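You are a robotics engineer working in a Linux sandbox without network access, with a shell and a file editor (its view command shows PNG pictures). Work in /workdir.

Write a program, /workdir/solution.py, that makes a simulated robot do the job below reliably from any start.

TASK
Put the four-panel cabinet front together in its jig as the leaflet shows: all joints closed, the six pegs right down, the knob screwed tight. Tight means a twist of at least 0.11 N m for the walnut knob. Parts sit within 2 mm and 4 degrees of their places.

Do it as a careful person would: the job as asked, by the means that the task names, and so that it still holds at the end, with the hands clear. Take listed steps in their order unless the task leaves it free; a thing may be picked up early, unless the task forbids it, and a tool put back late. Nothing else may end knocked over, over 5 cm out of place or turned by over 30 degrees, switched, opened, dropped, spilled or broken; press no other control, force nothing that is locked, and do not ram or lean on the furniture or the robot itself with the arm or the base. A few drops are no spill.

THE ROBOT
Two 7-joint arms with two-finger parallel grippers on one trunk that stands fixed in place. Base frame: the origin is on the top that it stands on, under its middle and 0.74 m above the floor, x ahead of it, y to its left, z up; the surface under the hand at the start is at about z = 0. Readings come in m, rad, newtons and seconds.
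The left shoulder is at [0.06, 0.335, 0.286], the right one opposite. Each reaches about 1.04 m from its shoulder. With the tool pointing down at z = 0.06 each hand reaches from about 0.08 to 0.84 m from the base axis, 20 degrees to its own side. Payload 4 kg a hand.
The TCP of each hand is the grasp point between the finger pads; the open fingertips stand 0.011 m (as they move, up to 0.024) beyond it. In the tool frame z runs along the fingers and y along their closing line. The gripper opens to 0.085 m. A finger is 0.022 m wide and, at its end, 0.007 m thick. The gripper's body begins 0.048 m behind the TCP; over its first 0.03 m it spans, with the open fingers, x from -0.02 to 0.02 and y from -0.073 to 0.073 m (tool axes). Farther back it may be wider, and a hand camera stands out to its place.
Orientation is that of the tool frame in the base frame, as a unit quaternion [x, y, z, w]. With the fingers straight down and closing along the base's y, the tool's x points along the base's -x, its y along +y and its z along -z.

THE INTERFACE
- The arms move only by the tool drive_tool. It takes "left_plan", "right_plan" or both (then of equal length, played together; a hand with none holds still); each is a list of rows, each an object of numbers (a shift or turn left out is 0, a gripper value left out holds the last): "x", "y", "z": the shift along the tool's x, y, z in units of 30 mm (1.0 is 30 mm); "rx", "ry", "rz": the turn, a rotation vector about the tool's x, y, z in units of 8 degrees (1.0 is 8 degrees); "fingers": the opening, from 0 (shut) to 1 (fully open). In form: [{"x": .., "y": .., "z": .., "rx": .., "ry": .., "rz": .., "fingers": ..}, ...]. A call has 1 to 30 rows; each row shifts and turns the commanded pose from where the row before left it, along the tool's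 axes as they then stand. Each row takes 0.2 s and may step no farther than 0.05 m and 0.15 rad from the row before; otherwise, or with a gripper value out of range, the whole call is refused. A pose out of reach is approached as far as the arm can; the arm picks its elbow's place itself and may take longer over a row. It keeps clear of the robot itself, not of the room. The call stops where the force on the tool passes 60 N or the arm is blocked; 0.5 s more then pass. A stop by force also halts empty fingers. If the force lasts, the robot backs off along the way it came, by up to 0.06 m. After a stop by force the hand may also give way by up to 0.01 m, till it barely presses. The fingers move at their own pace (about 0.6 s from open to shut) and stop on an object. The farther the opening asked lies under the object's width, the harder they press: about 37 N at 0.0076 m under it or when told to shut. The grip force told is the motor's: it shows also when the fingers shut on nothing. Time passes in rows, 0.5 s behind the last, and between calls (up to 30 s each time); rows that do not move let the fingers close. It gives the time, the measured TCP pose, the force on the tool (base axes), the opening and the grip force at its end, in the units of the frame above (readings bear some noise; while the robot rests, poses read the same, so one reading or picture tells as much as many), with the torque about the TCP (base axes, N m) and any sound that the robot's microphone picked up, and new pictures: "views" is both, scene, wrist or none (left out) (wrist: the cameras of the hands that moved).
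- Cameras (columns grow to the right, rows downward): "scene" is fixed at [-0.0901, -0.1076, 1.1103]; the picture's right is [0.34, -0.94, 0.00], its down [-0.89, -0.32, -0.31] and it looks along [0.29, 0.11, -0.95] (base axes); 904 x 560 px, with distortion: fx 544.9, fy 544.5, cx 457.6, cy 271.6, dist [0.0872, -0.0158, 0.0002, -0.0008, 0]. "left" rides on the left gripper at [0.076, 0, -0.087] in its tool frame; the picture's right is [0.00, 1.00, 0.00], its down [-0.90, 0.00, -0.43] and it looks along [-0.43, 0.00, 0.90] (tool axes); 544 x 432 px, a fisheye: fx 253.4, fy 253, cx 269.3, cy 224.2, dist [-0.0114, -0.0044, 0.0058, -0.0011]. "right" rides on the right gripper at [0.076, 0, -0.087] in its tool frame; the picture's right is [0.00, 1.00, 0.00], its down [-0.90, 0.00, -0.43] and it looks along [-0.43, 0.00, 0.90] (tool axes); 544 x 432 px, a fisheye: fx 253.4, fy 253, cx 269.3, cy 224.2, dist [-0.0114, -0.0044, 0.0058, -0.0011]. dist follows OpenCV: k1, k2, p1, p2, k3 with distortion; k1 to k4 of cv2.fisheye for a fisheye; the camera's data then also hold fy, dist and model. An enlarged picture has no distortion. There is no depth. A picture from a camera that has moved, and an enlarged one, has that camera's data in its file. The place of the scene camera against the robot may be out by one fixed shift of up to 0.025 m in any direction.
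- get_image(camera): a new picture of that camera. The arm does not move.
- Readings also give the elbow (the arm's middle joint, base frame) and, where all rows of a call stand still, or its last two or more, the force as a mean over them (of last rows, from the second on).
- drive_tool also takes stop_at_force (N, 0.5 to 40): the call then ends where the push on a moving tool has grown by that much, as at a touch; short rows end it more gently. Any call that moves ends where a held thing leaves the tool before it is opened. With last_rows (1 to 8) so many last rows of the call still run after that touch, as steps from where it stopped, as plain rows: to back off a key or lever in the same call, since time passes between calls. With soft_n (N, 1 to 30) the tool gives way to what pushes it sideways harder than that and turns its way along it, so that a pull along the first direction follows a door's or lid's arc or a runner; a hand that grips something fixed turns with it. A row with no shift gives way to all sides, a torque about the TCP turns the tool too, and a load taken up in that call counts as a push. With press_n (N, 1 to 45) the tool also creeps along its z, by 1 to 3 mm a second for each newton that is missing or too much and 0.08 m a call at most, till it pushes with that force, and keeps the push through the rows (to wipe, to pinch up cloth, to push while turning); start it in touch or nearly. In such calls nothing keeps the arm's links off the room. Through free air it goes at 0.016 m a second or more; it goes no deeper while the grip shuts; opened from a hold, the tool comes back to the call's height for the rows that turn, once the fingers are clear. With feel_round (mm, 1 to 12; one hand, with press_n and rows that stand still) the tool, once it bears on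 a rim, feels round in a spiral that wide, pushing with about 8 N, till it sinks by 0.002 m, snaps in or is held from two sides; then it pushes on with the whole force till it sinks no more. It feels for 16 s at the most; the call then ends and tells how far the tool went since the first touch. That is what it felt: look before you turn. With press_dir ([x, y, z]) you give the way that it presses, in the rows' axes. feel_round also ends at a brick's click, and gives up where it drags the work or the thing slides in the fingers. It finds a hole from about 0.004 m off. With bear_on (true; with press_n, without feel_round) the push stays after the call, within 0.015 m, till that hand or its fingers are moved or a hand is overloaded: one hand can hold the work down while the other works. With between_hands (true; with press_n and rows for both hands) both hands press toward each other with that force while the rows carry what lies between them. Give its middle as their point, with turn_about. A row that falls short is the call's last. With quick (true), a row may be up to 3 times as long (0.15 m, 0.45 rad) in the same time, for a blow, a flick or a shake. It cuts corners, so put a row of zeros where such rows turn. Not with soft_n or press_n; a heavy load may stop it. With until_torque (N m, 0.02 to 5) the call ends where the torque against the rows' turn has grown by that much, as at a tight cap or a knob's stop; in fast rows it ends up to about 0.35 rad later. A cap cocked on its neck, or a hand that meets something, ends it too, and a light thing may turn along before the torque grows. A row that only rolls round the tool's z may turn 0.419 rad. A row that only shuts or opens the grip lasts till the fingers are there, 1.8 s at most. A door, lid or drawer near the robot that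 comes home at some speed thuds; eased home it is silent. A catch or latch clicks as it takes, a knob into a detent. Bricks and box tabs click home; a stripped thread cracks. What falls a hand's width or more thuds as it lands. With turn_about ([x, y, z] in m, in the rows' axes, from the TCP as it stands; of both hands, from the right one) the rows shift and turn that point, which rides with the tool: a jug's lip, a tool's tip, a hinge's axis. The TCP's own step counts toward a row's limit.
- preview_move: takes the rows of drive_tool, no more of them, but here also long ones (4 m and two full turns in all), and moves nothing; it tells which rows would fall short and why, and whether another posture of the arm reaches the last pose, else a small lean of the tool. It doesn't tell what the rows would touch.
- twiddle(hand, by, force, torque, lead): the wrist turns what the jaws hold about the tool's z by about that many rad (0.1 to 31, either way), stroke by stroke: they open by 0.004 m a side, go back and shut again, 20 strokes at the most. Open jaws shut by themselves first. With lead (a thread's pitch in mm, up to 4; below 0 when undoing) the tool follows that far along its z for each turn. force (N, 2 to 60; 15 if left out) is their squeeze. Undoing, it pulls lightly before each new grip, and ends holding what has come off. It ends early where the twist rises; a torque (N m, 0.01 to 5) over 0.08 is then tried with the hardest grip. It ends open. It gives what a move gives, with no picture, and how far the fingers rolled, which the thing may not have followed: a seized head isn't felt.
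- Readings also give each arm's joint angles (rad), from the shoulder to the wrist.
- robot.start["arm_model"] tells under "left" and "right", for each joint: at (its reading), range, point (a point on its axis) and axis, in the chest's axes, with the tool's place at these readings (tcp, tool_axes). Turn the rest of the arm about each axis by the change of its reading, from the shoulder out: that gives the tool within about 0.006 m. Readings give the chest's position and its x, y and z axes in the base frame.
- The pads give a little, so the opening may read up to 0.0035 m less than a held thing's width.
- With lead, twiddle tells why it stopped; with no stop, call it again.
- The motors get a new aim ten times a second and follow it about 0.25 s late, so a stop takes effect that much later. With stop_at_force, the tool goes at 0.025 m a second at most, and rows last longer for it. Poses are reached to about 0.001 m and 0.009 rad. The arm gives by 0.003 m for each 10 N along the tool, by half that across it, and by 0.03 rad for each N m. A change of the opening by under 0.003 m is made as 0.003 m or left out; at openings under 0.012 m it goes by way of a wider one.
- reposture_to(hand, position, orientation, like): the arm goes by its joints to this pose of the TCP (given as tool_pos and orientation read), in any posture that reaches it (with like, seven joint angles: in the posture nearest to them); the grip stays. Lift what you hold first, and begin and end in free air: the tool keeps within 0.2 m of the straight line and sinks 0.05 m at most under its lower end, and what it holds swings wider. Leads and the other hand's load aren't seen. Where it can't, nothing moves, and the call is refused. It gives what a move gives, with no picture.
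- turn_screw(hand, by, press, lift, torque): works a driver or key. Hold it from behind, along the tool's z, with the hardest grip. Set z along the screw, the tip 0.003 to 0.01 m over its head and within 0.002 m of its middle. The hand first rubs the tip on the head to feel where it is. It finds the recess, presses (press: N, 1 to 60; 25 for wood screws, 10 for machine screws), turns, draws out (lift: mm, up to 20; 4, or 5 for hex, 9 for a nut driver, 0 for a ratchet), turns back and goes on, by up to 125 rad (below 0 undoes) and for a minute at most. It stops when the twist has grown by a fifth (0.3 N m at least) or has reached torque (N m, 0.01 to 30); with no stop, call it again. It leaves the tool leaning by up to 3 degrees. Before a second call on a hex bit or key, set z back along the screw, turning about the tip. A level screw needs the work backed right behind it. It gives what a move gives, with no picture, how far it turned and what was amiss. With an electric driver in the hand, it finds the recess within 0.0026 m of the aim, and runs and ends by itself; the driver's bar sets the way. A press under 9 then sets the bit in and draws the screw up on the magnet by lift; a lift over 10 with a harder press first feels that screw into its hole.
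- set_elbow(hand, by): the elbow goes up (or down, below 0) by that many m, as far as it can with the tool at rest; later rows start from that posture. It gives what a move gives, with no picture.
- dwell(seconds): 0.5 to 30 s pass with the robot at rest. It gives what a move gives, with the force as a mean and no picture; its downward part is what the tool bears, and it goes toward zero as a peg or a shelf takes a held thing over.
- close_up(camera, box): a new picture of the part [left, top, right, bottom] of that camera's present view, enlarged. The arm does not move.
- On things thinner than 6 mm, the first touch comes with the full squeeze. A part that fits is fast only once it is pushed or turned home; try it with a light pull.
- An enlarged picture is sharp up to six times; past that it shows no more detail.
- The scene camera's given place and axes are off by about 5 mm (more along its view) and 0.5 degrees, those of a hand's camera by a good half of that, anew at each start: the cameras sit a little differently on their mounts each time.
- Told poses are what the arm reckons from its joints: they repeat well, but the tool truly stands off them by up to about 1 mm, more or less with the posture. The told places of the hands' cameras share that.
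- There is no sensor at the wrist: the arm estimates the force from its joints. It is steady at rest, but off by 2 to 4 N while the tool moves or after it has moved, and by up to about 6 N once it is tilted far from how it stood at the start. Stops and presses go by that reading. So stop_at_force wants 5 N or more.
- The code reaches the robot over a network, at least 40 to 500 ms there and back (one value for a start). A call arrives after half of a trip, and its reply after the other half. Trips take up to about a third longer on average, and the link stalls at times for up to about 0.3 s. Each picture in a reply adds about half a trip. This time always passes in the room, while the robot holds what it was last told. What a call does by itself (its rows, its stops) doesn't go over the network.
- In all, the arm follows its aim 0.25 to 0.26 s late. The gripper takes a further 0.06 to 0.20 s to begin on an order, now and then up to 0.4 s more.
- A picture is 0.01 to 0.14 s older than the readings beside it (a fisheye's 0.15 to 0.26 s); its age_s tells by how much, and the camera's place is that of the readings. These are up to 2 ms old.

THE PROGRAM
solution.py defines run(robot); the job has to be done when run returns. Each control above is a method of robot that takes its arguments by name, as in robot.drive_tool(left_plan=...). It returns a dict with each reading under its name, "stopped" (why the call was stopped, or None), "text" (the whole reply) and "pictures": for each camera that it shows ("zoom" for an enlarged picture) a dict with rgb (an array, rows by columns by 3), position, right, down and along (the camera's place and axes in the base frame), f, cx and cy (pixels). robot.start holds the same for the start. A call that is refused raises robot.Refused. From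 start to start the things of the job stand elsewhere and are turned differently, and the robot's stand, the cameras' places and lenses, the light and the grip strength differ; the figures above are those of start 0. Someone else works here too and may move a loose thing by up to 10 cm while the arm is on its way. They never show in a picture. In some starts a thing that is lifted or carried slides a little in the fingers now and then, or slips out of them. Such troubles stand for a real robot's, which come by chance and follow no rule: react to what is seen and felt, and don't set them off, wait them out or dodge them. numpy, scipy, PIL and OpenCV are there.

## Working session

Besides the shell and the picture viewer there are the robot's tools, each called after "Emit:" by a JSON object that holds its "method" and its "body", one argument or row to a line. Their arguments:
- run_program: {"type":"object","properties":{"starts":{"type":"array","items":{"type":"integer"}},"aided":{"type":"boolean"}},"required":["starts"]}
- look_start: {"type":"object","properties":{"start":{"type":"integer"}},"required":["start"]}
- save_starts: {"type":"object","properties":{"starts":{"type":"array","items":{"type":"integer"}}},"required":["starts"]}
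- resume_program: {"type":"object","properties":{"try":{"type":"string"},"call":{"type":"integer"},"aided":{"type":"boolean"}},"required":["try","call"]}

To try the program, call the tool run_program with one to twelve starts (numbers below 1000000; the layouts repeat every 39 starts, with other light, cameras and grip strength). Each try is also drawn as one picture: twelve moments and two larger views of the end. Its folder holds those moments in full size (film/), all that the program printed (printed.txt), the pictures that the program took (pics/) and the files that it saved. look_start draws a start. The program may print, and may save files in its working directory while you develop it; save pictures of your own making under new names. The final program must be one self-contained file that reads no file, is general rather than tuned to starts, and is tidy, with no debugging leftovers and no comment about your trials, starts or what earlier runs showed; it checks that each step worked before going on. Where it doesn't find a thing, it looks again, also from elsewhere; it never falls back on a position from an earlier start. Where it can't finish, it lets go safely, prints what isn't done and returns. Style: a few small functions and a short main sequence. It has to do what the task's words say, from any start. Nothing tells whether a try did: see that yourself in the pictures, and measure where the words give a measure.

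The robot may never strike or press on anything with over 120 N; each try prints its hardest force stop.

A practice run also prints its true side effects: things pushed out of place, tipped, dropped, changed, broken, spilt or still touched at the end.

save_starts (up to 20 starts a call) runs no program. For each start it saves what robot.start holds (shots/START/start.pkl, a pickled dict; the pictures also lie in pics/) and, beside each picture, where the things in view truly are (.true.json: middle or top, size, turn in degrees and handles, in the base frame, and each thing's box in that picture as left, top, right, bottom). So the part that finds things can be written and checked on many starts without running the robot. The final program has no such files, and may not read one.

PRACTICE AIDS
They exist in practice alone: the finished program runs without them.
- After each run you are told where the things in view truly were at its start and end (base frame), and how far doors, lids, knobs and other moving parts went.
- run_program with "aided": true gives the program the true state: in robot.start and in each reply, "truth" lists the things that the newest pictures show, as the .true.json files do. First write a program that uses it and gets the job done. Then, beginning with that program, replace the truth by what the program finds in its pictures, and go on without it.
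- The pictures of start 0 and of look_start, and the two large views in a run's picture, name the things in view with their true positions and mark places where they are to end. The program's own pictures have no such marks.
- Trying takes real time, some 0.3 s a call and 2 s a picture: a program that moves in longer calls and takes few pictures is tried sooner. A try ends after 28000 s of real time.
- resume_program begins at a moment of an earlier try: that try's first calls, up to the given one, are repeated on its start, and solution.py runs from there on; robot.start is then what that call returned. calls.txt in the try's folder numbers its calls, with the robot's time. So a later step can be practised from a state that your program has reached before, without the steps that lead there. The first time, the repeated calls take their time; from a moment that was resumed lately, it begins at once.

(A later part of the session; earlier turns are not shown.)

```bash
cd /workdir; cat src/c_view.py src/d_find.py
```

```text
# ---------------------------------------------------------------- pictures

MOUNT = pose(76.2, 0, -87, tilt=-25.47) @ pose(yaw=90)


def grid(frame, x, y, z, step):
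    """Points of a flat patch in a frame; rows run along its x and columns along its y."""
    xs, ys = (np.arange(low, high + step / 2, step) for low, high in (x, y))
    return carry(frame, np.stack(np.broadcast_arrays(xs[:, None], ys, float(z)), axis=-1))


def around(points, margin):
    """The corners of a level square round each of the points."""
    return np.reshape(points, (-1, 1, 3)) + grid(pose(), (-margin, margin), (-margin, margin), 0, 2 * margin).reshape(-1, 3)


def project(lens, points):
    """The pixels of points given in the camera's frame."""
    off_axis = np.maximum(norm(points[..., :2], axis=-1, keepdims=True), 1e-9)
    angle = np.arctan2(off_axis, points[..., 2:])
    if lens.get('model') == 'fisheye':
        radius = angle * np.polyval([*lens['dist'][::-1], 1], angle ** 2)
    else:
        radius = np.tan(np.minimum(angle, 1.5))
    return points[..., :2] / off_axis * radius * [lens['f'], lens.get('fy', lens['f'])] + [lens['cx'], lens['cy']]


def crossed(eye, points, boxes):
    """Which of the sight lines from the eye to the points pass through one of the boxes."""
    hit = np.zeros(points.shape[:-1], bool)
    for frame, half in boxes:
        start = carry(inv(frame), eye)
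        rays = carry(inv(frame), points) - start + 1e-9
        near, far = (-half * np.sign(rays) - start) / rays, (half * np.sign(rays) - start) / rays
        hit |= np.maximum(near.max(-1), 0) < np.minimum(far.min(-1), 1)
    return hit


def in_sight(tool, points, opening, blockers):
    """Which points the camera of a hand at this pose sees, past its own fingers and the blocking balls."""
    rays = carry(inv(tool), points) - MOUNT[:3, 3]
    ranges = norm(rays, axis=-1, keepdims=True)
    _, down, along = np.moveaxis(rays / ranges @ MOUNT[:3, :3], -1, 0)
    seen = (along > .48) & (down > -.73)
    for x, last, inner in ((14, finger_reach(opening) + 3, 3), (-12, finger_reach(opening) + 3, 3), (20, -10, 22), (20, -31, 50)):
        share = (x - MOUNT[0, 3]) / np.minimum(rays[..., 0], -1e-6)
        y, z = np.abs(rays[..., 1] * share) - opening / 2, MOUNT[2, 3] + rays[..., 2] * share
        seen &= ~((share < 1) & (z < last) & (y > -inner) & (y < 26 - z / 2))
    middles = carry(inv(tool), blockers[:, :3]) - MOUNT[:3, 3]
    along = rays / ranges @ middles.T
    near = np.sum(middles ** 2, axis=1) - along ** 2 < (blockers[:, 3] + 4) ** 2
    return seen & ~np.any(near & (along > 0) & (along < ranges), axis=-1)


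class View:
    """A hand camera's picture with the pose that it was taken from."""

    def __init__(self, bench, arm, picture):
        other = bench.other(arm)
        balls = np.vstack([arm.column, arm.balls(arm.joints)[:6], other.column, other.balls(other.joints)])
        self.arm, self.picture, self.opening, self.blockers = arm, picture, arm.opening, balls[balls[:, 3] > 10]
        self.tool, self.camera = arm.measured, arm.measured @ arm.mount

    def pixels(self, points):
        return project(self.picture, carry(inv(self.camera), points))

    def rgb(self, points):
        """Red, green and blue at a two-dimensional array of points."""
        image = self.picture['rgb'].astype(np.float32)
        return np.moveaxis(cv2.remap(image, self.pixels(points).astype(np.float32), None, cv2.INTER_LINEAR), -1, 0)

    def colours(self, points):
        """Brightness, warmth and greenness, on a logarithmic scale so that shade leaves the last two alone."""
        red, green, blue = np.log(self.rgb(points) + 6)
        return np.array([(red + green + blue) / 3, red - blue, green - (red + blue) / 2])

    def sees(self, points):
        pixels = self.pixels(points)
        inside = np.all((pixels > 1) & (pixels < np.array(self.picture['rgb'].shape[1::-1]) - 2), axis=-1)
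        return inside & in_sight(self.tool, points, self.opening, self.blockers)


def look(bench, arm, points=None, margin=16.):
    """A new picture: enlarged to the points and a margin round them, or without either the whole view."""
    if points is None or margin is None:
        return View(bench, arm, bench.robot.get_image(camera=arm.name)['pictures'][arm.name])
    lens = bench.robot.start['pictures'][arm.name]
    pixels = project(lens, carry(inv(arm.measured @ arm.mount), around(points, margin))).reshape(-1, 2)
    size = np.array(lens['rgb'].shape[1::-1])
    low = np.clip(pixels.min(0), 0, size - 40).astype(int)
    high = np.clip(pixels.max(0), low + 40, size).astype(int)
    return View(bench, arm, bench.robot.close_up(camera=arm.name, box=[*low.tolist(), *high.tolist()])['pictures']['zoom'])


def camera_at(eye, yaw, tilt=0.):
    """The tool pose that puts the hand's camera at the place eye."""
    return pose(*eye, yaw, tilt) @ DOWN @ pose(*-MOUNT[:3, 3])


def look_at(bench, points, eyes, margin=16.):
    """A picture of the points from the first of the places eyes that a camera can get to and see them from, or None."""
    blockers = np.vstack([arm.column for arm in bench.arms])
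    for eye in eyes:
        open_view = ~crossed(np.array(eye), points, bench.room()[1:])
        choices = [(arm, camera_at(eye, yaw)) for arm in bench.arms for yaw in range(0, 360, 30)]
        for arm, tool in sorted(choices, key=lambda choice: awkwardness(bench, *choice)):
            if np.mean(open_view & in_sight(tool, points, 85, blockers)) > .8 and reachable(bench, arm, tool):
                with contextlib.suppress(NoWay):
                    travel(bench, arm, tool)
                    return look(bench, arm, points, margin)
    return None


# ---------------------------------------------------------------- finding things on the bench

MAP_X, MAP_Y, MAP_STEP = (-30, 750), (-840, 750), 3.
MATERIAL = {'jig': 'dark', 'rack': 'dark', 'stile': 'pine', 'rail': 'pine', 'muntin': 'pine', 'panel': 'walnut', 'knob': 'walnut'}
LEAFLET_MARKS = [((15, 72), (-168, -86), -1), ((30, 70), (-8, 60), -1), ((12, 70), (-74, -40), 1),
                 ((12, 72), (-204, -180), 1), ((55, 80), (72, 95), 1), ((0, 6), (-170, 60), 1)]


def soft(value, width):
    return np.clip(value / width, -1, 1)


def material_maps(bench, views):
    """For each material a map of the bench: 1 where it lies, -1 where it does not, 0 where nothing was seen."""
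    points, total, weights = grid(pose(), MAP_X, MAP_Y, 17, MAP_STEP), 0, 1e-30
    for view in views:
        eye, seen = view.camera[:3, 3], view.sees(points)
        if bench.jig:
            seen &= ~crossed(eye, points, bench.room()[1:]) & (carry(inv(bench.jig.frame), points)[..., 1] < 595)
        colours, ranges, glare = view.colours(points), norm(points - eye, axis=-1), view.rgb(points).max(0) > 243
        top = np.median(colours[:, seen & ~glare & (colours[0] > np.percentile(colours[0, seen & ~glare], 70) - .4)], axis=1)
        weight = seen * np.where(glare, .03, 1) * (eye[2] / ranges) ** 6 / ranges ** 2
        total, weights, view.arm.tint = total + weight * (colours - top[:, None, None]), weights + weight, top[1]
    bright, warm, green = (cv2.GaussianBlur(layer, (0, 0), .6) for layer in total / weights)
    wood, walnut = soft(warm - .11, .06), soft(-green - .015 - (bright + .1) / 30, .015)
    maps = {'pine': np.minimum(wood, -walnut), 'walnut': np.minimum(wood, walnut),
            'dark': soft(2 * np.maximum(warm - .1, 0) - np.minimum(warm, 0) - bright - 1, .2)}
    return {name: (layer * (weights > 1e-20)).astype(np.float32) for name, layer in maps.items()}


def footprint(kind, points, margin=0.):
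    """Which points, given in a part's frame, lie in its outline from above."""
    x, y = points[..., 0], points[..., 1]
    if kind == 'knob':
        return np.hypot(x, y) < 14 + margin
    return np.any([(x > a - margin) & (x < b + margin) & (y > c - margin) & (y < d + margin)
                   for (a, b), (c, d), _ in SHAPES[kind]], axis=0)


def covered(part, margin=0.):
    return footprint(part.kind, grid(inv(part.frame), MAP_X, MAP_Y, 0, MAP_STEP), margin)


def best_match(layer, kind):
    """The place on a map that looks most like the outline of this kind of thing, and how much (1 at best)."""
    reach = MAP_STEP * ((np.hypot(*np.abs(SHAPES[kind]).max((0, 2))[:2]) + 12) // MAP_STEP)
    best = -1, None
    yaws = {'knob': [0], 'jig': range(-12, 13, 2), 'stile': range(0, 180, 2), 'rack': range(0, 180, 2)}
    for yaw in yaws.get(kind, range(0, 180, 4)):
        points = grid(pose(yaw=-yaw), (-reach, reach), (-reach, reach), 0, MAP_STEP)
        inner, outer = footprint(kind, points), footprint(kind, points, 11) & ~footprint(kind, points, 2)
        scores = cv2.filter2D(layer, -1, (inner / inner.sum() - outer / outer.sum()) / 2, borderType=cv2.BORDER_CONSTANT)
        _, score, _, (column, row) = cv2.minMaxLoc(scores)
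        if score > best[0]:
            best = score, pose(MAP_X[0] + row * MAP_STEP, MAP_Y[0] + column * MAP_STEP, 0, yaw)
    return best


def find_jig(bench, views):
    """Finds the jig roughly in the hands' first pictures, or else from farther back."""
    for arm in bench.arms + [None]:
        score, frame = best_match(material_maps(bench, views)['dark'], 'jig')
        if score > .5:
            return Part('jig', frame)
        if arm:
            arm.drive(straight(arm.aim, pose(-60, 0, 50) @ arm.aim))
            views.append(look(bench, arm))
    raise Trouble('the jig is not to be seen')


def find_leaflet(bench, views):
    """The plane of the leaflet that leans behind the jig, found by the two dark drawings at its foot."""
    patches = [(grid(pose(), up, across, 0, 8).reshape(-1, 3), sign) for up, across, sign in LEAFLET_MARKS]
    marks, signs = np.vstack([p for p, _ in patches]), np.concatenate([[sign] * len(p) for p, sign in patches])
    best = np.array([226., 0, 0])
    for steps in ([0], range(-200, 201, 10), [0]), (range(-24, 25, 8), (-8, 0, 8), range(-9, 10, 3)):
        guesses = best + list(itertools.product(*steps))
        frames = [bench.jig.frame @ pose(x, y, 7, yaw, -60) for x, y, yaw in guesses]
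        points, scores = np.array([carry(frame, marks) for frame in frames]), 0
        for view in views:
            bright, seen = view.colours(points)[0], view.sees(points)
            scores = scores + np.sum(soft(bright - np.log(np.percentile(view.picture['rgb'], 80)) + .4, .25) * signs * seen, axis=1)
        best = guesses[np.argmax(scores)]
    return frames[np.argmax(scores)]


def ground(bench, place):
    """The height of what a part lies on at this place: the bench, the jig or the work."""
    boxes = [b for other in [bench.jig] + bench.parts if other is bench.jig or other.fitted for b in other.boxes()]
    return max([0] + [frame[2, 3] + half[2] for frame, half in boxes if np.all(np.abs(carry(inv(frame), place))[:2] < half[:2])])


def find_parts(bench, views, wanted, least=.55):
    """Seeks the wanted parts, then others that are plainly no longer where they were. False if a wanted one is not found."""
    maps = material_maps(bench, views)
    others = [part for part in bench.parts if part.kind in MATERIAL and part not in wanted]
    sought = wanted + [part for part in others if not part.fitted and maps[MATERIAL[part.kind]][covered(part)].mean() < -.2]
    maps['dark'][covered(bench.jig, 5)] = -1
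    for part in [part for part in others if part not in sought] + sought:
        if part in sought:
            score, frame = best_match(maps[MATERIAL[part.kind]], part.kind)
            if score > (least if part in wanted else .75):
                part.frame, part.name = pose(z=ground(bench, frame[:3, 3])) @ frame, ''
            elif part in wanted:
                return False
        for material in MATERIAL[part.kind], 'dark':
            maps[material][covered(part, 5)] = -.5 if part.fitted else -1
    return True


def looks(bench, arm, stations, points=None):
    """Pictures with the hand's camera at or over each of the stations (x, y, z, yaw) that it can get to."""
    for x, y, z, yaw in stations:
        tool = next((t for t in (camera_at((x, y, z + up), yaw) for up in (0, 60)) if reachable(bench, arm, t)), None)
        if tool is not None:
            travel(bench, arm, tool)
            yield look(bench, arm, points)


def survey(bench, arm, shift=0.):
    """Pictures of the arm's half of the bench."""
    y = bench.jig.frame[1, 3]
    stations = [(x + shift, y + arm.side * (out - shift), 370, 180) for x, out in ((600, 360), (350, 360), (290, 60))]
    return list(looks(bench, arm, stations))


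def screw_sightings(view, jig, reach=20):
    """The jig's screws that a picture shows, each as (number, its line of sight in the camera's frame)."""
    radii = norm(grid(pose(), (-6, 6), (-6, 6), 0, .25), axis=-1)
    ring = cv2.GaussianBlur(((radii > 1.6) & (radii < 3.6)).astype(np.float32), (0, 0), 2)
    for number, screw in enumerate(SCREWS):
        points = grid(jig @ pose(*screw), (-reach - 6, reach + 6), (-reach - 6, reach + 6), 0, .25)
        scores = cv2.matchTemplate(view.rgb(points).mean(0), ring, cv2.TM_CCOEFF_NORMED)
        _, score, _, (column, row) = cv2.minMaxLoc(scores)
        patch = points[row:row + 49:24, column:column + 49:24]
        if score > .6 and view.sees(patch).all():
            yield number, carry(inv(view.camera), patch[1, 1])


def calibrate(bench, arm):
    """Finds how the hand's camera truly sits, and where the jig is, from the jig's screws seen from several sides."""
    jig, sightings = bench.jig.frame, []
    stations = [(10, -20, 290, 270), (30, -30, 220, 225), (90, -130, 300, 180), (0, 0, 200, 180),
                (90, 130, 300, 180), (30, 30, 220, 135), (10, 20, 290, 90)]
    stations = [(*carry(jig, (x, y * arm.side, z)), yaw * arm.side) for x, y, z, yaw in stations]
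    for view in looks(bench, arm, stations, carry(jig, SCREWS * [1.1, 1.05, 1])):
        sightings += [(view.tool, *sighting) for sighting in screw_sightings(view, jig)]
    if len(sightings) < 12:
        raise Trouble("the jig's screws are not to be seen")

    def misses(guess):
        mount, screws = arm.mount @ rigid(guess[:3], guess[3:6] / 100), carry(jig @ pose(*guess[6:]), SCREWS)
        seen = [(carry(inv(tool @ mount), screws[number]), line) for tool, number, line in sightings]
        return np.r_[np.ravel([(point - line * point[2] / line[2])[:2] for point, line in seen]), guess[:3] / 5, guess[3:6] * 2, guess[8] * 3]

    found = least_squares(misses, np.zeros(10), loss='soft_l1', f_scale=.3).x
    arm.mount = arm.mount @ rigid(found[:3], found[3:6] / 100)
    arm.jig = bench.jig.frame = jig @ pose(*found[6:])
```

```bash
cd /workdir; cat src/e_measure.py src/f_handle.py
```

```text
# ---------------------------------------------------------------- measuring a part from close by

def circle(x, y, z, radius, sense):
    """Edge points round a circle, as rows of (x, y, z, normal x, normal y)."""
    angles = np.linspace(0, 2 * np.pi, 24, endpoint=False)
    return [(x + radius * c, y + radius * s, z, sense * c, sense * s) for c, s in zip(np.cos(angles), np.sin(angles))]


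def outline(kind):
    """Edge points round a part's top faces, their normals pointing off the wood."""
    if kind in ROUND:
        return np.array(circle(0, 0, 25, 13.9, 1) if kind == 'knob' else circle(0, 0, 40, 4, 1))
    edges = []
    for (_, length), (_, width), (_, top) in SHAPES[kind]:
        for sign in (-1, 1):
            edges += [(x, sign * width, top, 0, sign) for x in np.linspace(2 - length, length - 2, 36)]
            edges += [(sign * length, y, top, sign, 0) for y in np.linspace(1.5 - width, width - 1.5, 14)]
    return np.array(edges)


def visible_edges(bench, view, part):
    """The edge points that stand free in the picture, with a last column: 1 if something dark lies behind them."""
    eye, edges = view.camera[:3, 3], outline(part.kind)
    beside = carry(part.frame, edges[:, :3] + np.c_[1.5 * edges[:, 3:], np.zeros(len(edges))])
    behind = eye + (beside - eye) * eye[2] / (eye[2] - beside[:, 2:])
    board, *blocks = bench.jig.boxes()
    others = [b for other in bench.parts if other is not part and other.kind not in ('rack', 'peg', 'fallen peg') for b in other.boxes()]
    if part.kind in ROUND:
        free = np.sum((carry(inv(part.frame), eye) - edges[:, :3])[:, :2] * edges[:, 3:], axis=1) < 5
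    else:
        free = ~crossed(eye, behind, part.boxes() + others + blocks)
    dark = crossed(eye, behind, [board]) & (part.kind not in ROUND)
    edges = np.c_[edges, dark][free]
    if part.name or part.kind == 'rail':
        holes = np.array([(*edge, 1) for hole in HOLES.get(part.kind, []) for edge in circle(*hole, 4.5, -1)]).reshape(-1, 6)
        edges = np.vstack([edges, holes[~crossed(eye, carry(part.frame, holes[:, :3] + [0, 0, .5]), part.boxes() + others)]])
    points = carry(part.frame, edges[:, :3])
    glare = view.rgb(around(points, 2)).min((0, 2)) > 228
    return edges[view.sees(around(points, 3)).all(1) & ~crossed(eye, points, bench.room()[1:]) & ~glare]


def contrasts(view, frames, edges, gap, warmth=0.):
    """For each frame and edge point, how much more like wood the picture is just inside the edge than just outside."""
    steps = np.c_[gap * edges[:, 3:5], np.zeros(len(edges))]
    sides = []
    for points in (edges[:, :3] - steps, edges[:, :3] + steps):
        red, _, blue = view.rgb(points @ frames[:, :3, :3].transpose(0, 2, 1) + frames[:, None, :3, 3])
        sides.append(np.where(edges[:, 5], red / 3, np.clip(red - blue * np.exp(view.arm.tint + warmth), -5, 35)))
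    return sides[0] - sides[1]


def measure(bench, view, part, reach=12.):
    """Moves the part's frame to where the picture shows its edges. False, and no change, if they are not there."""
    before, warmth = part.frame, .3 * ('peg' in part.kind)
    for step, count in ((reach / 6, 6), (.7, 3), (.2, 4)):
        edges = visible_edges(bench, view, part)
        if len(edges) < 8:
            part.frame = before
            return False
        middle = edges[:, :2].mean(0)
        turns = np.arange(-3, 4) * np.degrees(step / np.ptp(edges[:, 0]) * 2) if np.ptp(edges[:, 0]) > 30 else [0]
        moves = np.array(list(itertools.product(*[np.arange(-count, count + 1) * step] * 2, turns)))
        frames = part.frame @ np.array([pose(*middle + (x, y), 0, yaw) for x, y, yaw in moves]) @ pose(*-middle)
        scores = contrasts(view, frames, edges, max(step, .5), warmth).mean(1) - norm(moves, axis=1) / step * .01
        part.frame = frames[np.argmax(scores)]
    clear = contrasts(view, part.frame[None], edges, 1.2, warmth)[0] > 6
    groups = np.abs(edges[:, 3]) > .7, np.abs(edges[:, 4]) > .7
    hollow = part.kind == 'peg' and view.colours(grid(part.frame, (-2, 2), (-2, 2), 41, 1))[1].mean() < view.arm.tint + .4
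    if clear.mean() > .55 and all(clear[group].mean() > .55 for group in groups if group.sum() > 5) and not hollow:
        return True
    part.frame = before
    return False


def find_hole(view, place, reach=4.):
    """Where the picture shows the rim of the peg hole that should be near the place."""
    offsets = grid(pose(), (-reach, reach), (-reach, reach), 0, .15).reshape(-1, 3)
    rim = np.array([(*edge, 1) for edge in circle(0, 0, 0, 4.5, -1)])
    scores = contrasts(view, np.array([pose(*place + offset) for offset in offsets]), rim, .6).mean(1)
    return place + offsets[np.argmax(scores)]


def find_stud(view, place):
    """Where the picture is brassiest near the place of the stud's foot, and by how much it stands out."""
    points = grid(pose(*place), (-8, 8), (-8, 8), 4, .25)
    warm = cv2.GaussianBlur(view.colours(points)[1], (0, 0), 2)
    warm -= np.median(warm)
    return points[warm > warm.max() / 2].mean(0) - [0, 0, 4], warm.max()


def look_down_on(bench, part, margin=16.):
    """A picture of the part from above, or None."""
    eyes = [(x, y, z) for z in (260, 340) for y in (0, 80, -80) for x in (0, 60, -60)]
    return look_at(bench, part.corners(), carry(part.frame, eyes), margin)


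def shows_groove(view, face):
    """Whether a dark band runs along a face 20 mm wide, given as a frame on its edge."""
    bright = np.median(view.colours(grid(face, (-38, 38), (0, 20), 0, .5))[0], axis=0)
    print('BAND', bright[32:38].mean() - bright[19:27].mean())  # dev
    return bright[32:38].mean() - bright[19:27].mean() > .2


def stile_marks(bench, stile):
    """Turns the stile's frame so that y points to its holes' side, and tells how much its top shows of a brass stud."""
    view = look_down_on(bench, stile)
    if view is None or not measure(bench, view, stile):
        raise Lost(stile, 'is not where it was seen')
    sides = [stile.frame, stile.frame @ pose(yaw=180)]
    stile.frame = min(sides, key=lambda frame: sum(view.colours(grid(frame @ pose(*hole), (-2, 2), (-2, 2), 0, .5))[0].mean()
                                                   for hole in HOLES['stile']))
    return find_stud(view, carry(stile.frame, STUD))[1]


def is_grooved(bench, rail, side):
    """Whether a dark band runs along that side face of a rail, or None if no camera can see it."""
    eyes = [(x, side * y, z) for y, z in ((170, 190), (210, 260), (130, 220)) for x in (0, 90, -90, 170, -170)]
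    view = look_at(bench, rail.corners(), carry(rail.frame, eyes))
    if view is None:
        return None
    if not measure(bench, view, rail):
        raise Lost(rail, 'is not where it was seen')
    return shows_groove(view, rail.frame @ rigid((0, 16 * side, 0), (np.pi / 2, 0, 0)))


def orange_patch(bench, peg, reach):
    """The points of the largest orange patch, other pegs and the stud aside, round the peg's frame, and where they are seen from."""
    view, points = look_down_on(bench, peg, reach), grid(peg.frame, (-reach, reach), (-reach, reach), 4, 1.)
    if view is None:
        return [], None
    known = [part.frame @ pose(*STUD) if part.name == 'knob stile' else part.frame
             for part in bench.parts if part is not peg and (part.kind == 'peg' or part.name == 'knob stile')]
    eye, hiding = view.camera[:3, 3], bench.room()[1:] + [box(frame, (-8, 8), (-8, 8), (0, 46)) for frame in known]
    orange = cv2.GaussianBlur(view.colours(points)[1], (0, 0), 1.2) > view.arm.tint + .48
    _, labels = cv2.connectedComponents((orange & view.sees(points) & ~crossed(eye, points, hiding)).astype(np.uint8))
    return points[labels == 1 + np.argmax(np.bincount(labels.ravel(), minlength=2)[1:])], eye


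def find_stray_peg(bench, peg):
    """Goes over the bench, from the peg's last place outwards, and looks closely at what is orange: does it lie or stand?"""
    last, tiles = peg.frame[:3, 3], grid(bench.jig.frame, (-130, 130), (-520, 520), 0, 260).reshape(-1, 3)
    for place in [last, *sorted(tiles, key=lambda tile: norm(tile - last))]:
        for reach, area in (150, 10), (45, 28):
            peg.kind, peg.frame = 'peg', pose(*place[:2], ground(bench, place))
            patch, eye = orange_patch(bench, peg, reach)
            print('PATCH', reach, len(patch))  # dev
            if len(patch) < area:
                break
            place = patch.mean(0)
        else:
            middle, (length, width), yaw = cv2.minAreaRect(patch[:, :2].astype(np.float32))
            print('RECT', middle, length, width, yaw)  # dev
            if max(length, width) > 33:
                peg.kind = 'fallen peg'
            else:
                middle += (eye[:2] - middle) * 17 / (eye[2] - place[2])
            peg.frame, peg.doubts = pose(*middle, ground(bench, place), yaw + 90 * (width > length)), 2
            return
    raise Trouble('a peg is not to be found')


def find_pegs(bench):
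    """Looks which of the rack's sockets hold a peg, and seeks the loose pegs that are not there."""
    rack = bench.named('rack')
    view = look_down_on(bench, rack, None)
    if view:
        find_parts(bench, [view], [rack])
        view = look(bench, view.arm, carry(rack.frame, [(-100, 0, 50), (100, 0, 50)]))
    sockets = [Part('peg', rack.frame @ pose(x, 0, 8)) for x in np.arange(-87.5, 88, 35)]
    standing = [peg.frame for peg in sockets if view is None or measure(bench, view, peg)]
    for peg in sorted(bench.loose('peg', 'fallen peg'), key=lambda peg: norm(peg.frame[:3, 3] - rack.frame[:3, 3])):
        peg.name = ''
        if standing:
            peg.kind, peg.frame = 'peg', standing.pop()
        else:
            find_stray_peg(bench, peg)


def identify(bench):
    """Tells the stiles apart, and the rails, and which of their sides are grooved, with no more looks than that takes."""
    stiles = [part for part in bench.parts if part.kind == 'stile' and not part.name]
    for stile, _ in sorted(((stile, stile_marks(bench, stile)) for stile in stiles), key=lambda pair: pair[1]):
        stile.name = 'knob stile' if any(part.name == 'plain stile' for part in bench.parts) else 'plain stile'
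    rails = [part for part in bench.parts if part.kind == 'rail']
    sides = {'middle rail': [(1, -1)], 'end rail': [(1,)], '': [(1, -1), (1,), (-1,)]}
    cases = [case for case in itertools.product(*(sides[rail.name] for rail in rails)) if sum(map(len, case)) == 4]
    for (number, rail), side in itertools.product(enumerate(rails), (1, -1)):
        if len({side in case[number] for case in cases}) > 1:
            grooved = is_grooved(bench, rail, side)
            cases = [case for case in cases if grooved in (None, side in case[number])]
    if len(cases) > 1:
        raise Trouble("the rails' grooves are not to be seen")
    for rail, grooved in zip(rails, cases[0]):
        rail.name, rail.frame = ('end rail', 'middle rail')[len(grooved) - 1], rail.frame @ pose(yaw=180 * (grooved[0] < 0))


# ---------------------------------------------------------------- taking and setting down

@dataclass(eq=False)
class Hold:
    """How an arm works on a part: the tool's pose in the part's frame, and the opening that it comes down with."""
    arm: Arm
    grip: np.ndarray
    opening: float


def width_of(part):
    return 2. * SHAPES[part.kind][0][1][1]


def grip_pose(width, along, tip, yaw, tilt):
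    """The tool's pose in a part's frame with the fingers' lowest corner at the height tip."""
    return pose(along, 0, tip + 11 * abs(np.sin(np.radians(tilt))), yaw, tilt) @ DOWN @ pose(z=-finger_reach(width))


def grips(part, tilts=TILTS, alongs=()):
    """The ways to take a part, each as (cost, grip, opening)."""
    alongs = alongs or {'stile': (0, 30, -30, 70, -70, 105, -105), 'rail': (0, 20, -20, 38, -38), 'muntin': (0, 25, -25),
                        'panel': (0, 28, -28), 'fallen peg': (8, -8)}.get(part.kind, (0,))
    tips = {'rail': (4, 12), 'peg': (27,), 'knob': (11,), 'fallen peg': (.5,), 'fallen knob': (.5,),
            'fallen stile': (17,), 'fallen rail': (17,), 'fallen muntin': (14,)}.get(part.kind, (3.5,))
    yaws, width = range(0, 360, 30) if part.kind in ROUND else (0, 180), width_of(part)
    return [(abs(along) / 35 + abs(tilt) / 12 + (tilt < -20) + .1 * tips.index(tip) - play / 10, grip_pose(width, along, tip, yaw, tilt), width + play)
            for along in alongs for tip in tips for yaw in yaws for tilt in tilts for play in (10, 22)[:max(part.doubts, 1)]]


def approach(tool):
    """The poses that lead down to a grip: hovering, just above it, and at it."""
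    return [pose(z=26) @ tool @ pose(z=-74), pose(z=26) @ tool, tool]


def course(hold, frames):
    """The poses of a hand that comes down at the first of the frames, goes through them and leaves from the last."""
    tools = [frame @ hold.grip for frame in frames]
    return approach(tools[0]) + (tools[1:] + approach(tools[-1])[1::-1] if tools[1:] else [])


def can_do(bench, part, hold, frames):
    """Whether the hand can come down on the part at the first of the frames and go with it through the others."""
    above, *work = course(hold, frames)
    boxes, balls = bench.things(but=part), hand_balls(hold.opening)
    fits = all(np.all(box_gaps(np.c_[carry(tool, balls[:, :3]), balls[:, 3]], boxes + bench.room()) > balls[:, 3] / 4) for tool in work[1:len(frames) + 1])
    return fits and reachable(bench, hold.arm, above, work, hold.opening, boxes)


def holds(bench, choices, frames):
    """The chosen grips with either arm, each as (cost of work at these frames, hold), the cheapest first; none that failed twice."""
    costed = [(cost + sum(awkwardness(bench, arm, frame @ grip) for frame in frames), Hold(arm, grip, opening))
              for cost, grip, opening in choices for arm in bench.arms]
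    return sorted((pair for pair in costed if pair[0] < 190), key=lambda pair: pair[0])


def plan_work(bench, part, choices, frames):
    """The cheapest hold that goes with the part through the frames."""
    for _, hold in holds(bench, choices, frames[-1:]):
        if can_do(bench, part, hold, frames):
            return hold
    raise Trouble(f'no hand can get at the {part.kind}')


def plan_carry(bench, part, goals, tilts=TILTS):
    """The cheapest (cost, hold, goal) that takes the part to one of the goals, or None."""
    choices = [(cost + awkwardness(bench, hold.arm, goal @ hold.grip), hold, goal)
               for cost, hold in holds(bench, grips(part, tilts), [part.frame]) for goal in goals]
    can_take = functools.cache(lambda hold: can_do(bench, part, hold, [part.frame]))
    return next(((cost, hold, goal) for cost, hold, goal in sorted(choices, key=lambda choice: choice[0])
                 if can_take(hold) and can_do(bench, part, hold, [goal])), None)


def gaps_round(bench, part, frame, boxes=()):
    """The gaps that points round the foot of the part, lying at this frame, would have to the room and the boxes, or all else."""
    boxes = (boxes or bench.things(but=part)) + bench.room()[1:] + [box(pose(*arm.shoulder[:2]), (-45, 45), (-45, 45), (0, 300)) for arm in bench.arms]
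    edge = carry(frame, outline(part.kind)[:, :3] * [1, 1, 0] + [0, 0, 6])
    return box_gaps(np.c_[edge, np.zeros(len(edge))], boxes)


def free_spots(bench, part):
    """Frames on the bare bench where the part could lie for a while, the nearest to the jig first."""
    spots = grid(bench.jig.frame, (-200, 300), (-520, 520), 0, 40).reshape(-1, 3)
    for spot in sorted(spots, key=lambda spot: norm(spot - bench.jig.frame[:3, 3])):
        yield from (frame for frame in (pose(*spot[:2], 0, yaw) for yaw in range(0, 360, 45)) if gaps_round(bench, part, frame).min() > 25)


def takes(bench, part, frame):
    """The holds that can take the part if it lies at this frame, the cheapest first."""
    return (hold for _, hold in holds(bench, grips(part), [frame]) if can_do(bench, part, hold, [frame]))


def plan_detour(bench, part, goals, tilts=TILTS):
    """A (hold, spot) that takes the part to a spot from which another hold takes it to one of the goals."""
    possible = list(itertools.islice(takes(bench, part, part.frame), 4))
    for spot in free_spots(bench, part) if possible else ():
        hold = next((hold for hold in possible if can_do(bench, part, hold, [spot])), None)
        before, part.frame = part.frame, spot
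        onward = hold and plan_carry(bench, part, goals, tilts[:1])
        part.frame = before
        if onward:
            return hold, spot
    return None


def touches(part, height, alongs=(0,)):
    """The ways to set the lowest point of the shut fingers at a height over a part's middle line, each as (cost, grip, opening)."""
    return [(abs(along) / 20 + abs(tilt) / 12, pose(along, 0, height, yaw, tilt) @ DOWN @ pose(9 * np.sign(tilt), 0, -finger_reach(0)), 0)
            for along in alongs for yaw in range(0, 360, 30) for tilt in TILTS]


def plan_drag(bench, part):
    """A (hold, frame): fingertips on the part's top that draw it to where a hand can grip it, past nothing that has to stay put."""
    def crowding(track, boxes=()):
        return [np.sum(gaps_round(bench, part, frame, boxes) < 5) for frame in track]

    length, _, top = np.max(SHAPES[part.kind], (0, 2))
    firm = [b for other in [bench.jig] + bench.parts if other.fitted or other.kind in ('jig', 'rack') for b in other.boxes()]
    tracks = [[pose(*carry(pose(yaw=yaw), (share * distance, 0, 0))) @ part.frame for share in (0, .1, .4, .7, 1)]
              for distance in (70, 120) for yaw in range(0, 360, 30)]
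    tracks = [track for track in tracks if max(np.diff(crowding(track, firm))) <= 0]
    for track in sorted(tracks, key=lambda track: sum(crowding(track)) - min(gaps_round(bench, part, track[-1]).min(), 40)):
        if all(any(takes(bench, part, frame)) for frame in track[3:]):
            for _, hold in holds(bench, touches(part, top + 2, (0, length / 2, -length / 2)), [part.frame]):
                if can_do(bench, part, hold, [part.frame, track[-1]]):
                    return hold, track[-1]
    raise Trouble(f'no hand can get at the {part.kind}')


def hover(bench, part, hold, frames):
    """Brings the hand over the first of the frames, ready for work at them."""
    above, *work = course(hold, frames)
    try:
        travel(bench, hold.arm, above, work, hold.opening, bench.things(but=part))
    except Trouble:
        hold.arm.mishaps += [frame @ hold.grip for frame in frames]
        raise


def check_place(bench, arm, part):
    """Measures the part from where the hand hovers; one that may lean is left to the fingers to confirm."""
    if not (measure(bench, look(bench, arm, part.corners()), part) or part.doubts > 1 or part.kind == 'fallen knob'):
        raise Lost(part, 'is not where it was thought to be')


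def come_down(part, hold):
    """Takes the hovering hand down to the part."""
    arm, (_, above, at) = hold.arm, approach(part.frame @ hold.grip)
    if not (arm.drive(straight(arm.aim, above), hold.opening) and norm(between(above, arm.measured)[0]) < 6 and arm.feel(at)):
        arm.mishaps.append(at)
        raise Lost(part, 'or something else was in the way of the fingers')


def take(part, hold):
    """Comes down on the part and shuts the fingers on it; one that may lean can be of another width."""
    arm = hold.arm
    come_down(part, hold)
    arm.set_fingers(0)
    less, more = (width_of(part) / 2, 7) if part.doubts > 1 else (4, 2)
    if not -less < arm.opening - width_of(part) < more:
        raise Lost(part, 'was not between the fingers')
    part.doubts = 0


def let_go(arm, opening):
    """Opens the fingers so far, takes the hand up from its work, and opens it wide."""
    way_up = approach(arm.aim)[1::-1]
    for _ in range(2):
        if arm.drive([arm.aim] + straight(arm.aim, *way_up), opening, opening, opening, 85):
            return


def go(arm, *stations):
    if not arm.drive(straight(arm.aim, *stations, step=25)) or arm.opening < 3:
        raise Trouble(f'the {arm.name} arm was stopped: {arm.reply["stopped"]}')


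def set_down(part, hold, goal):
    """Lowers the part, which is held over the goal, and lets it go."""
    go(hold.arm, pose(z=22) @ goal @ hold.grip)
    hold.arm.feel(goal @ hold.grip, force=15)
    part.frame = goal
    let_go(hold.arm, hold.opening)


def set_aside(bench, part, hold):
    """Puts the held part back, or else on a free spot of the bench."""
    go(hold.arm, pose(z=max(150 - hold.arm.aim[2, 3], 0)) @ hold.arm.aim)
    for spot in itertools.chain([part.frame], free_spots(bench, part)):
        if can_do(bench, part, hold, [spot]):
            hover(bench, part, hold, [spot])
            return set_down(part, hold, spot)


def check_held(part, arm):
    """A part that has slipped out of the fingers is to be sought under the hand."""
    if arm.opening < width_of(part) - 5 or 'left the tool' in (arm.reply['stopped'] or ''):
        part.frame = pose(*arm.measured[:2, 3])
        raise Lost(part, 'slipped out of the fingers')


@contextlib.contextmanager
def carrying(bench, part, hold):
    """Watches over a part in the air, and sets it aside after trouble."""
    arm, (length, width, height) = hold.arm, np.max(SHAPES[part.kind], (0, 2))
    middles = [(x, 0, height / 2) for x in np.linspace(width - length, length - width, int(length / 12) + 1)]
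    arm.load = [(*middle, min(width, 16)) for middle in carry(inv(hold.grip), middles)]
    try:
        yield
    except Trouble:
        check_held(part, arm)
        with contextlib.suppress(Trouble):
            set_aside(bench, part, hold)
        check_held(part, arm)
        raise
    finally:
        arm.load = []


def bring(bench, part, hold, goal):
    """Takes the part from where it lies and holds it high over the goal."""
    hover(bench, part, hold, [part.frame])
    check_place(bench, hold.arm, part)
    take(part, hold)
    part.seat = None
    with carrying(bench, part, hold):
        go(hold.arm, *approach(hold.arm.aim)[1::-1])
        hover(bench, part, hold, [goal])


def shift(bench, part, hold, goal):
    """Takes the part from where it lies and sets it down at the goal."""
    bring(bench, part, hold, goal)
    with carrying(bench, part, hold):
        set_down(part, hold, goal)


def drag(bench, part):
    """Draws the part along under the fingertips, feeling for its top, as it may lean; it has to be found again after that."""
    hold, end = plan_drag(bench, part)
    arm, step = hold.arm, (end - part.frame)[:2, 3]
    hover(bench, part, hold, [part.frame, end])
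    measure(bench, look(bench, arm, part.corners()), part)
    arm.set_fingers(0)
    arm.feel(*approach(pose(z=-7) @ part.frame @ hold.grip)[1:], force=10)
    arm.drive(straight(arm.aim, pose(*step) @ arm.aim, step=6), press_n=12, press_dir=(-arm.aim[2, :3]).tolist())
    arm.aim = arm.measured
    let_go(arm, 0)
    part.frame, part.seat, part.doubts = end, None, 0
    raise Lost(part, 'had to be drawn clear')


def plan_fetch(bench, part, goals, tilts=TILTS):
    """The (hold, goal) that carries the part to one of the goals, after moving it to a better spot if that is needed."""
    plan = plan_carry(bench, part, goals, tilts)
    if plan is None:
        detour = plan_detour(bench, part, goals, tilts)
        if detour is None:
            drag(bench, part)
        shift(bench, part, *detour)
        plan = plan_carry(bench, part, goals, tilts)
    if plan is None:
        raise Trouble(f'no hand can carry the {part.kind} to its place')
    return plan[1:]


def handiest(bench, parts, goals):
    """Of parts that are alike, one that is on its way or has gone astray, or else the easiest to carry to the goals."""
    begun = [part for part in parts if part.seat] + [part for part in parts if part.doubts]
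    return begun[0] if begun else min(parts, key=lambda part: (plan_carry(bench, part, goals) or [np.inf])[0])
```

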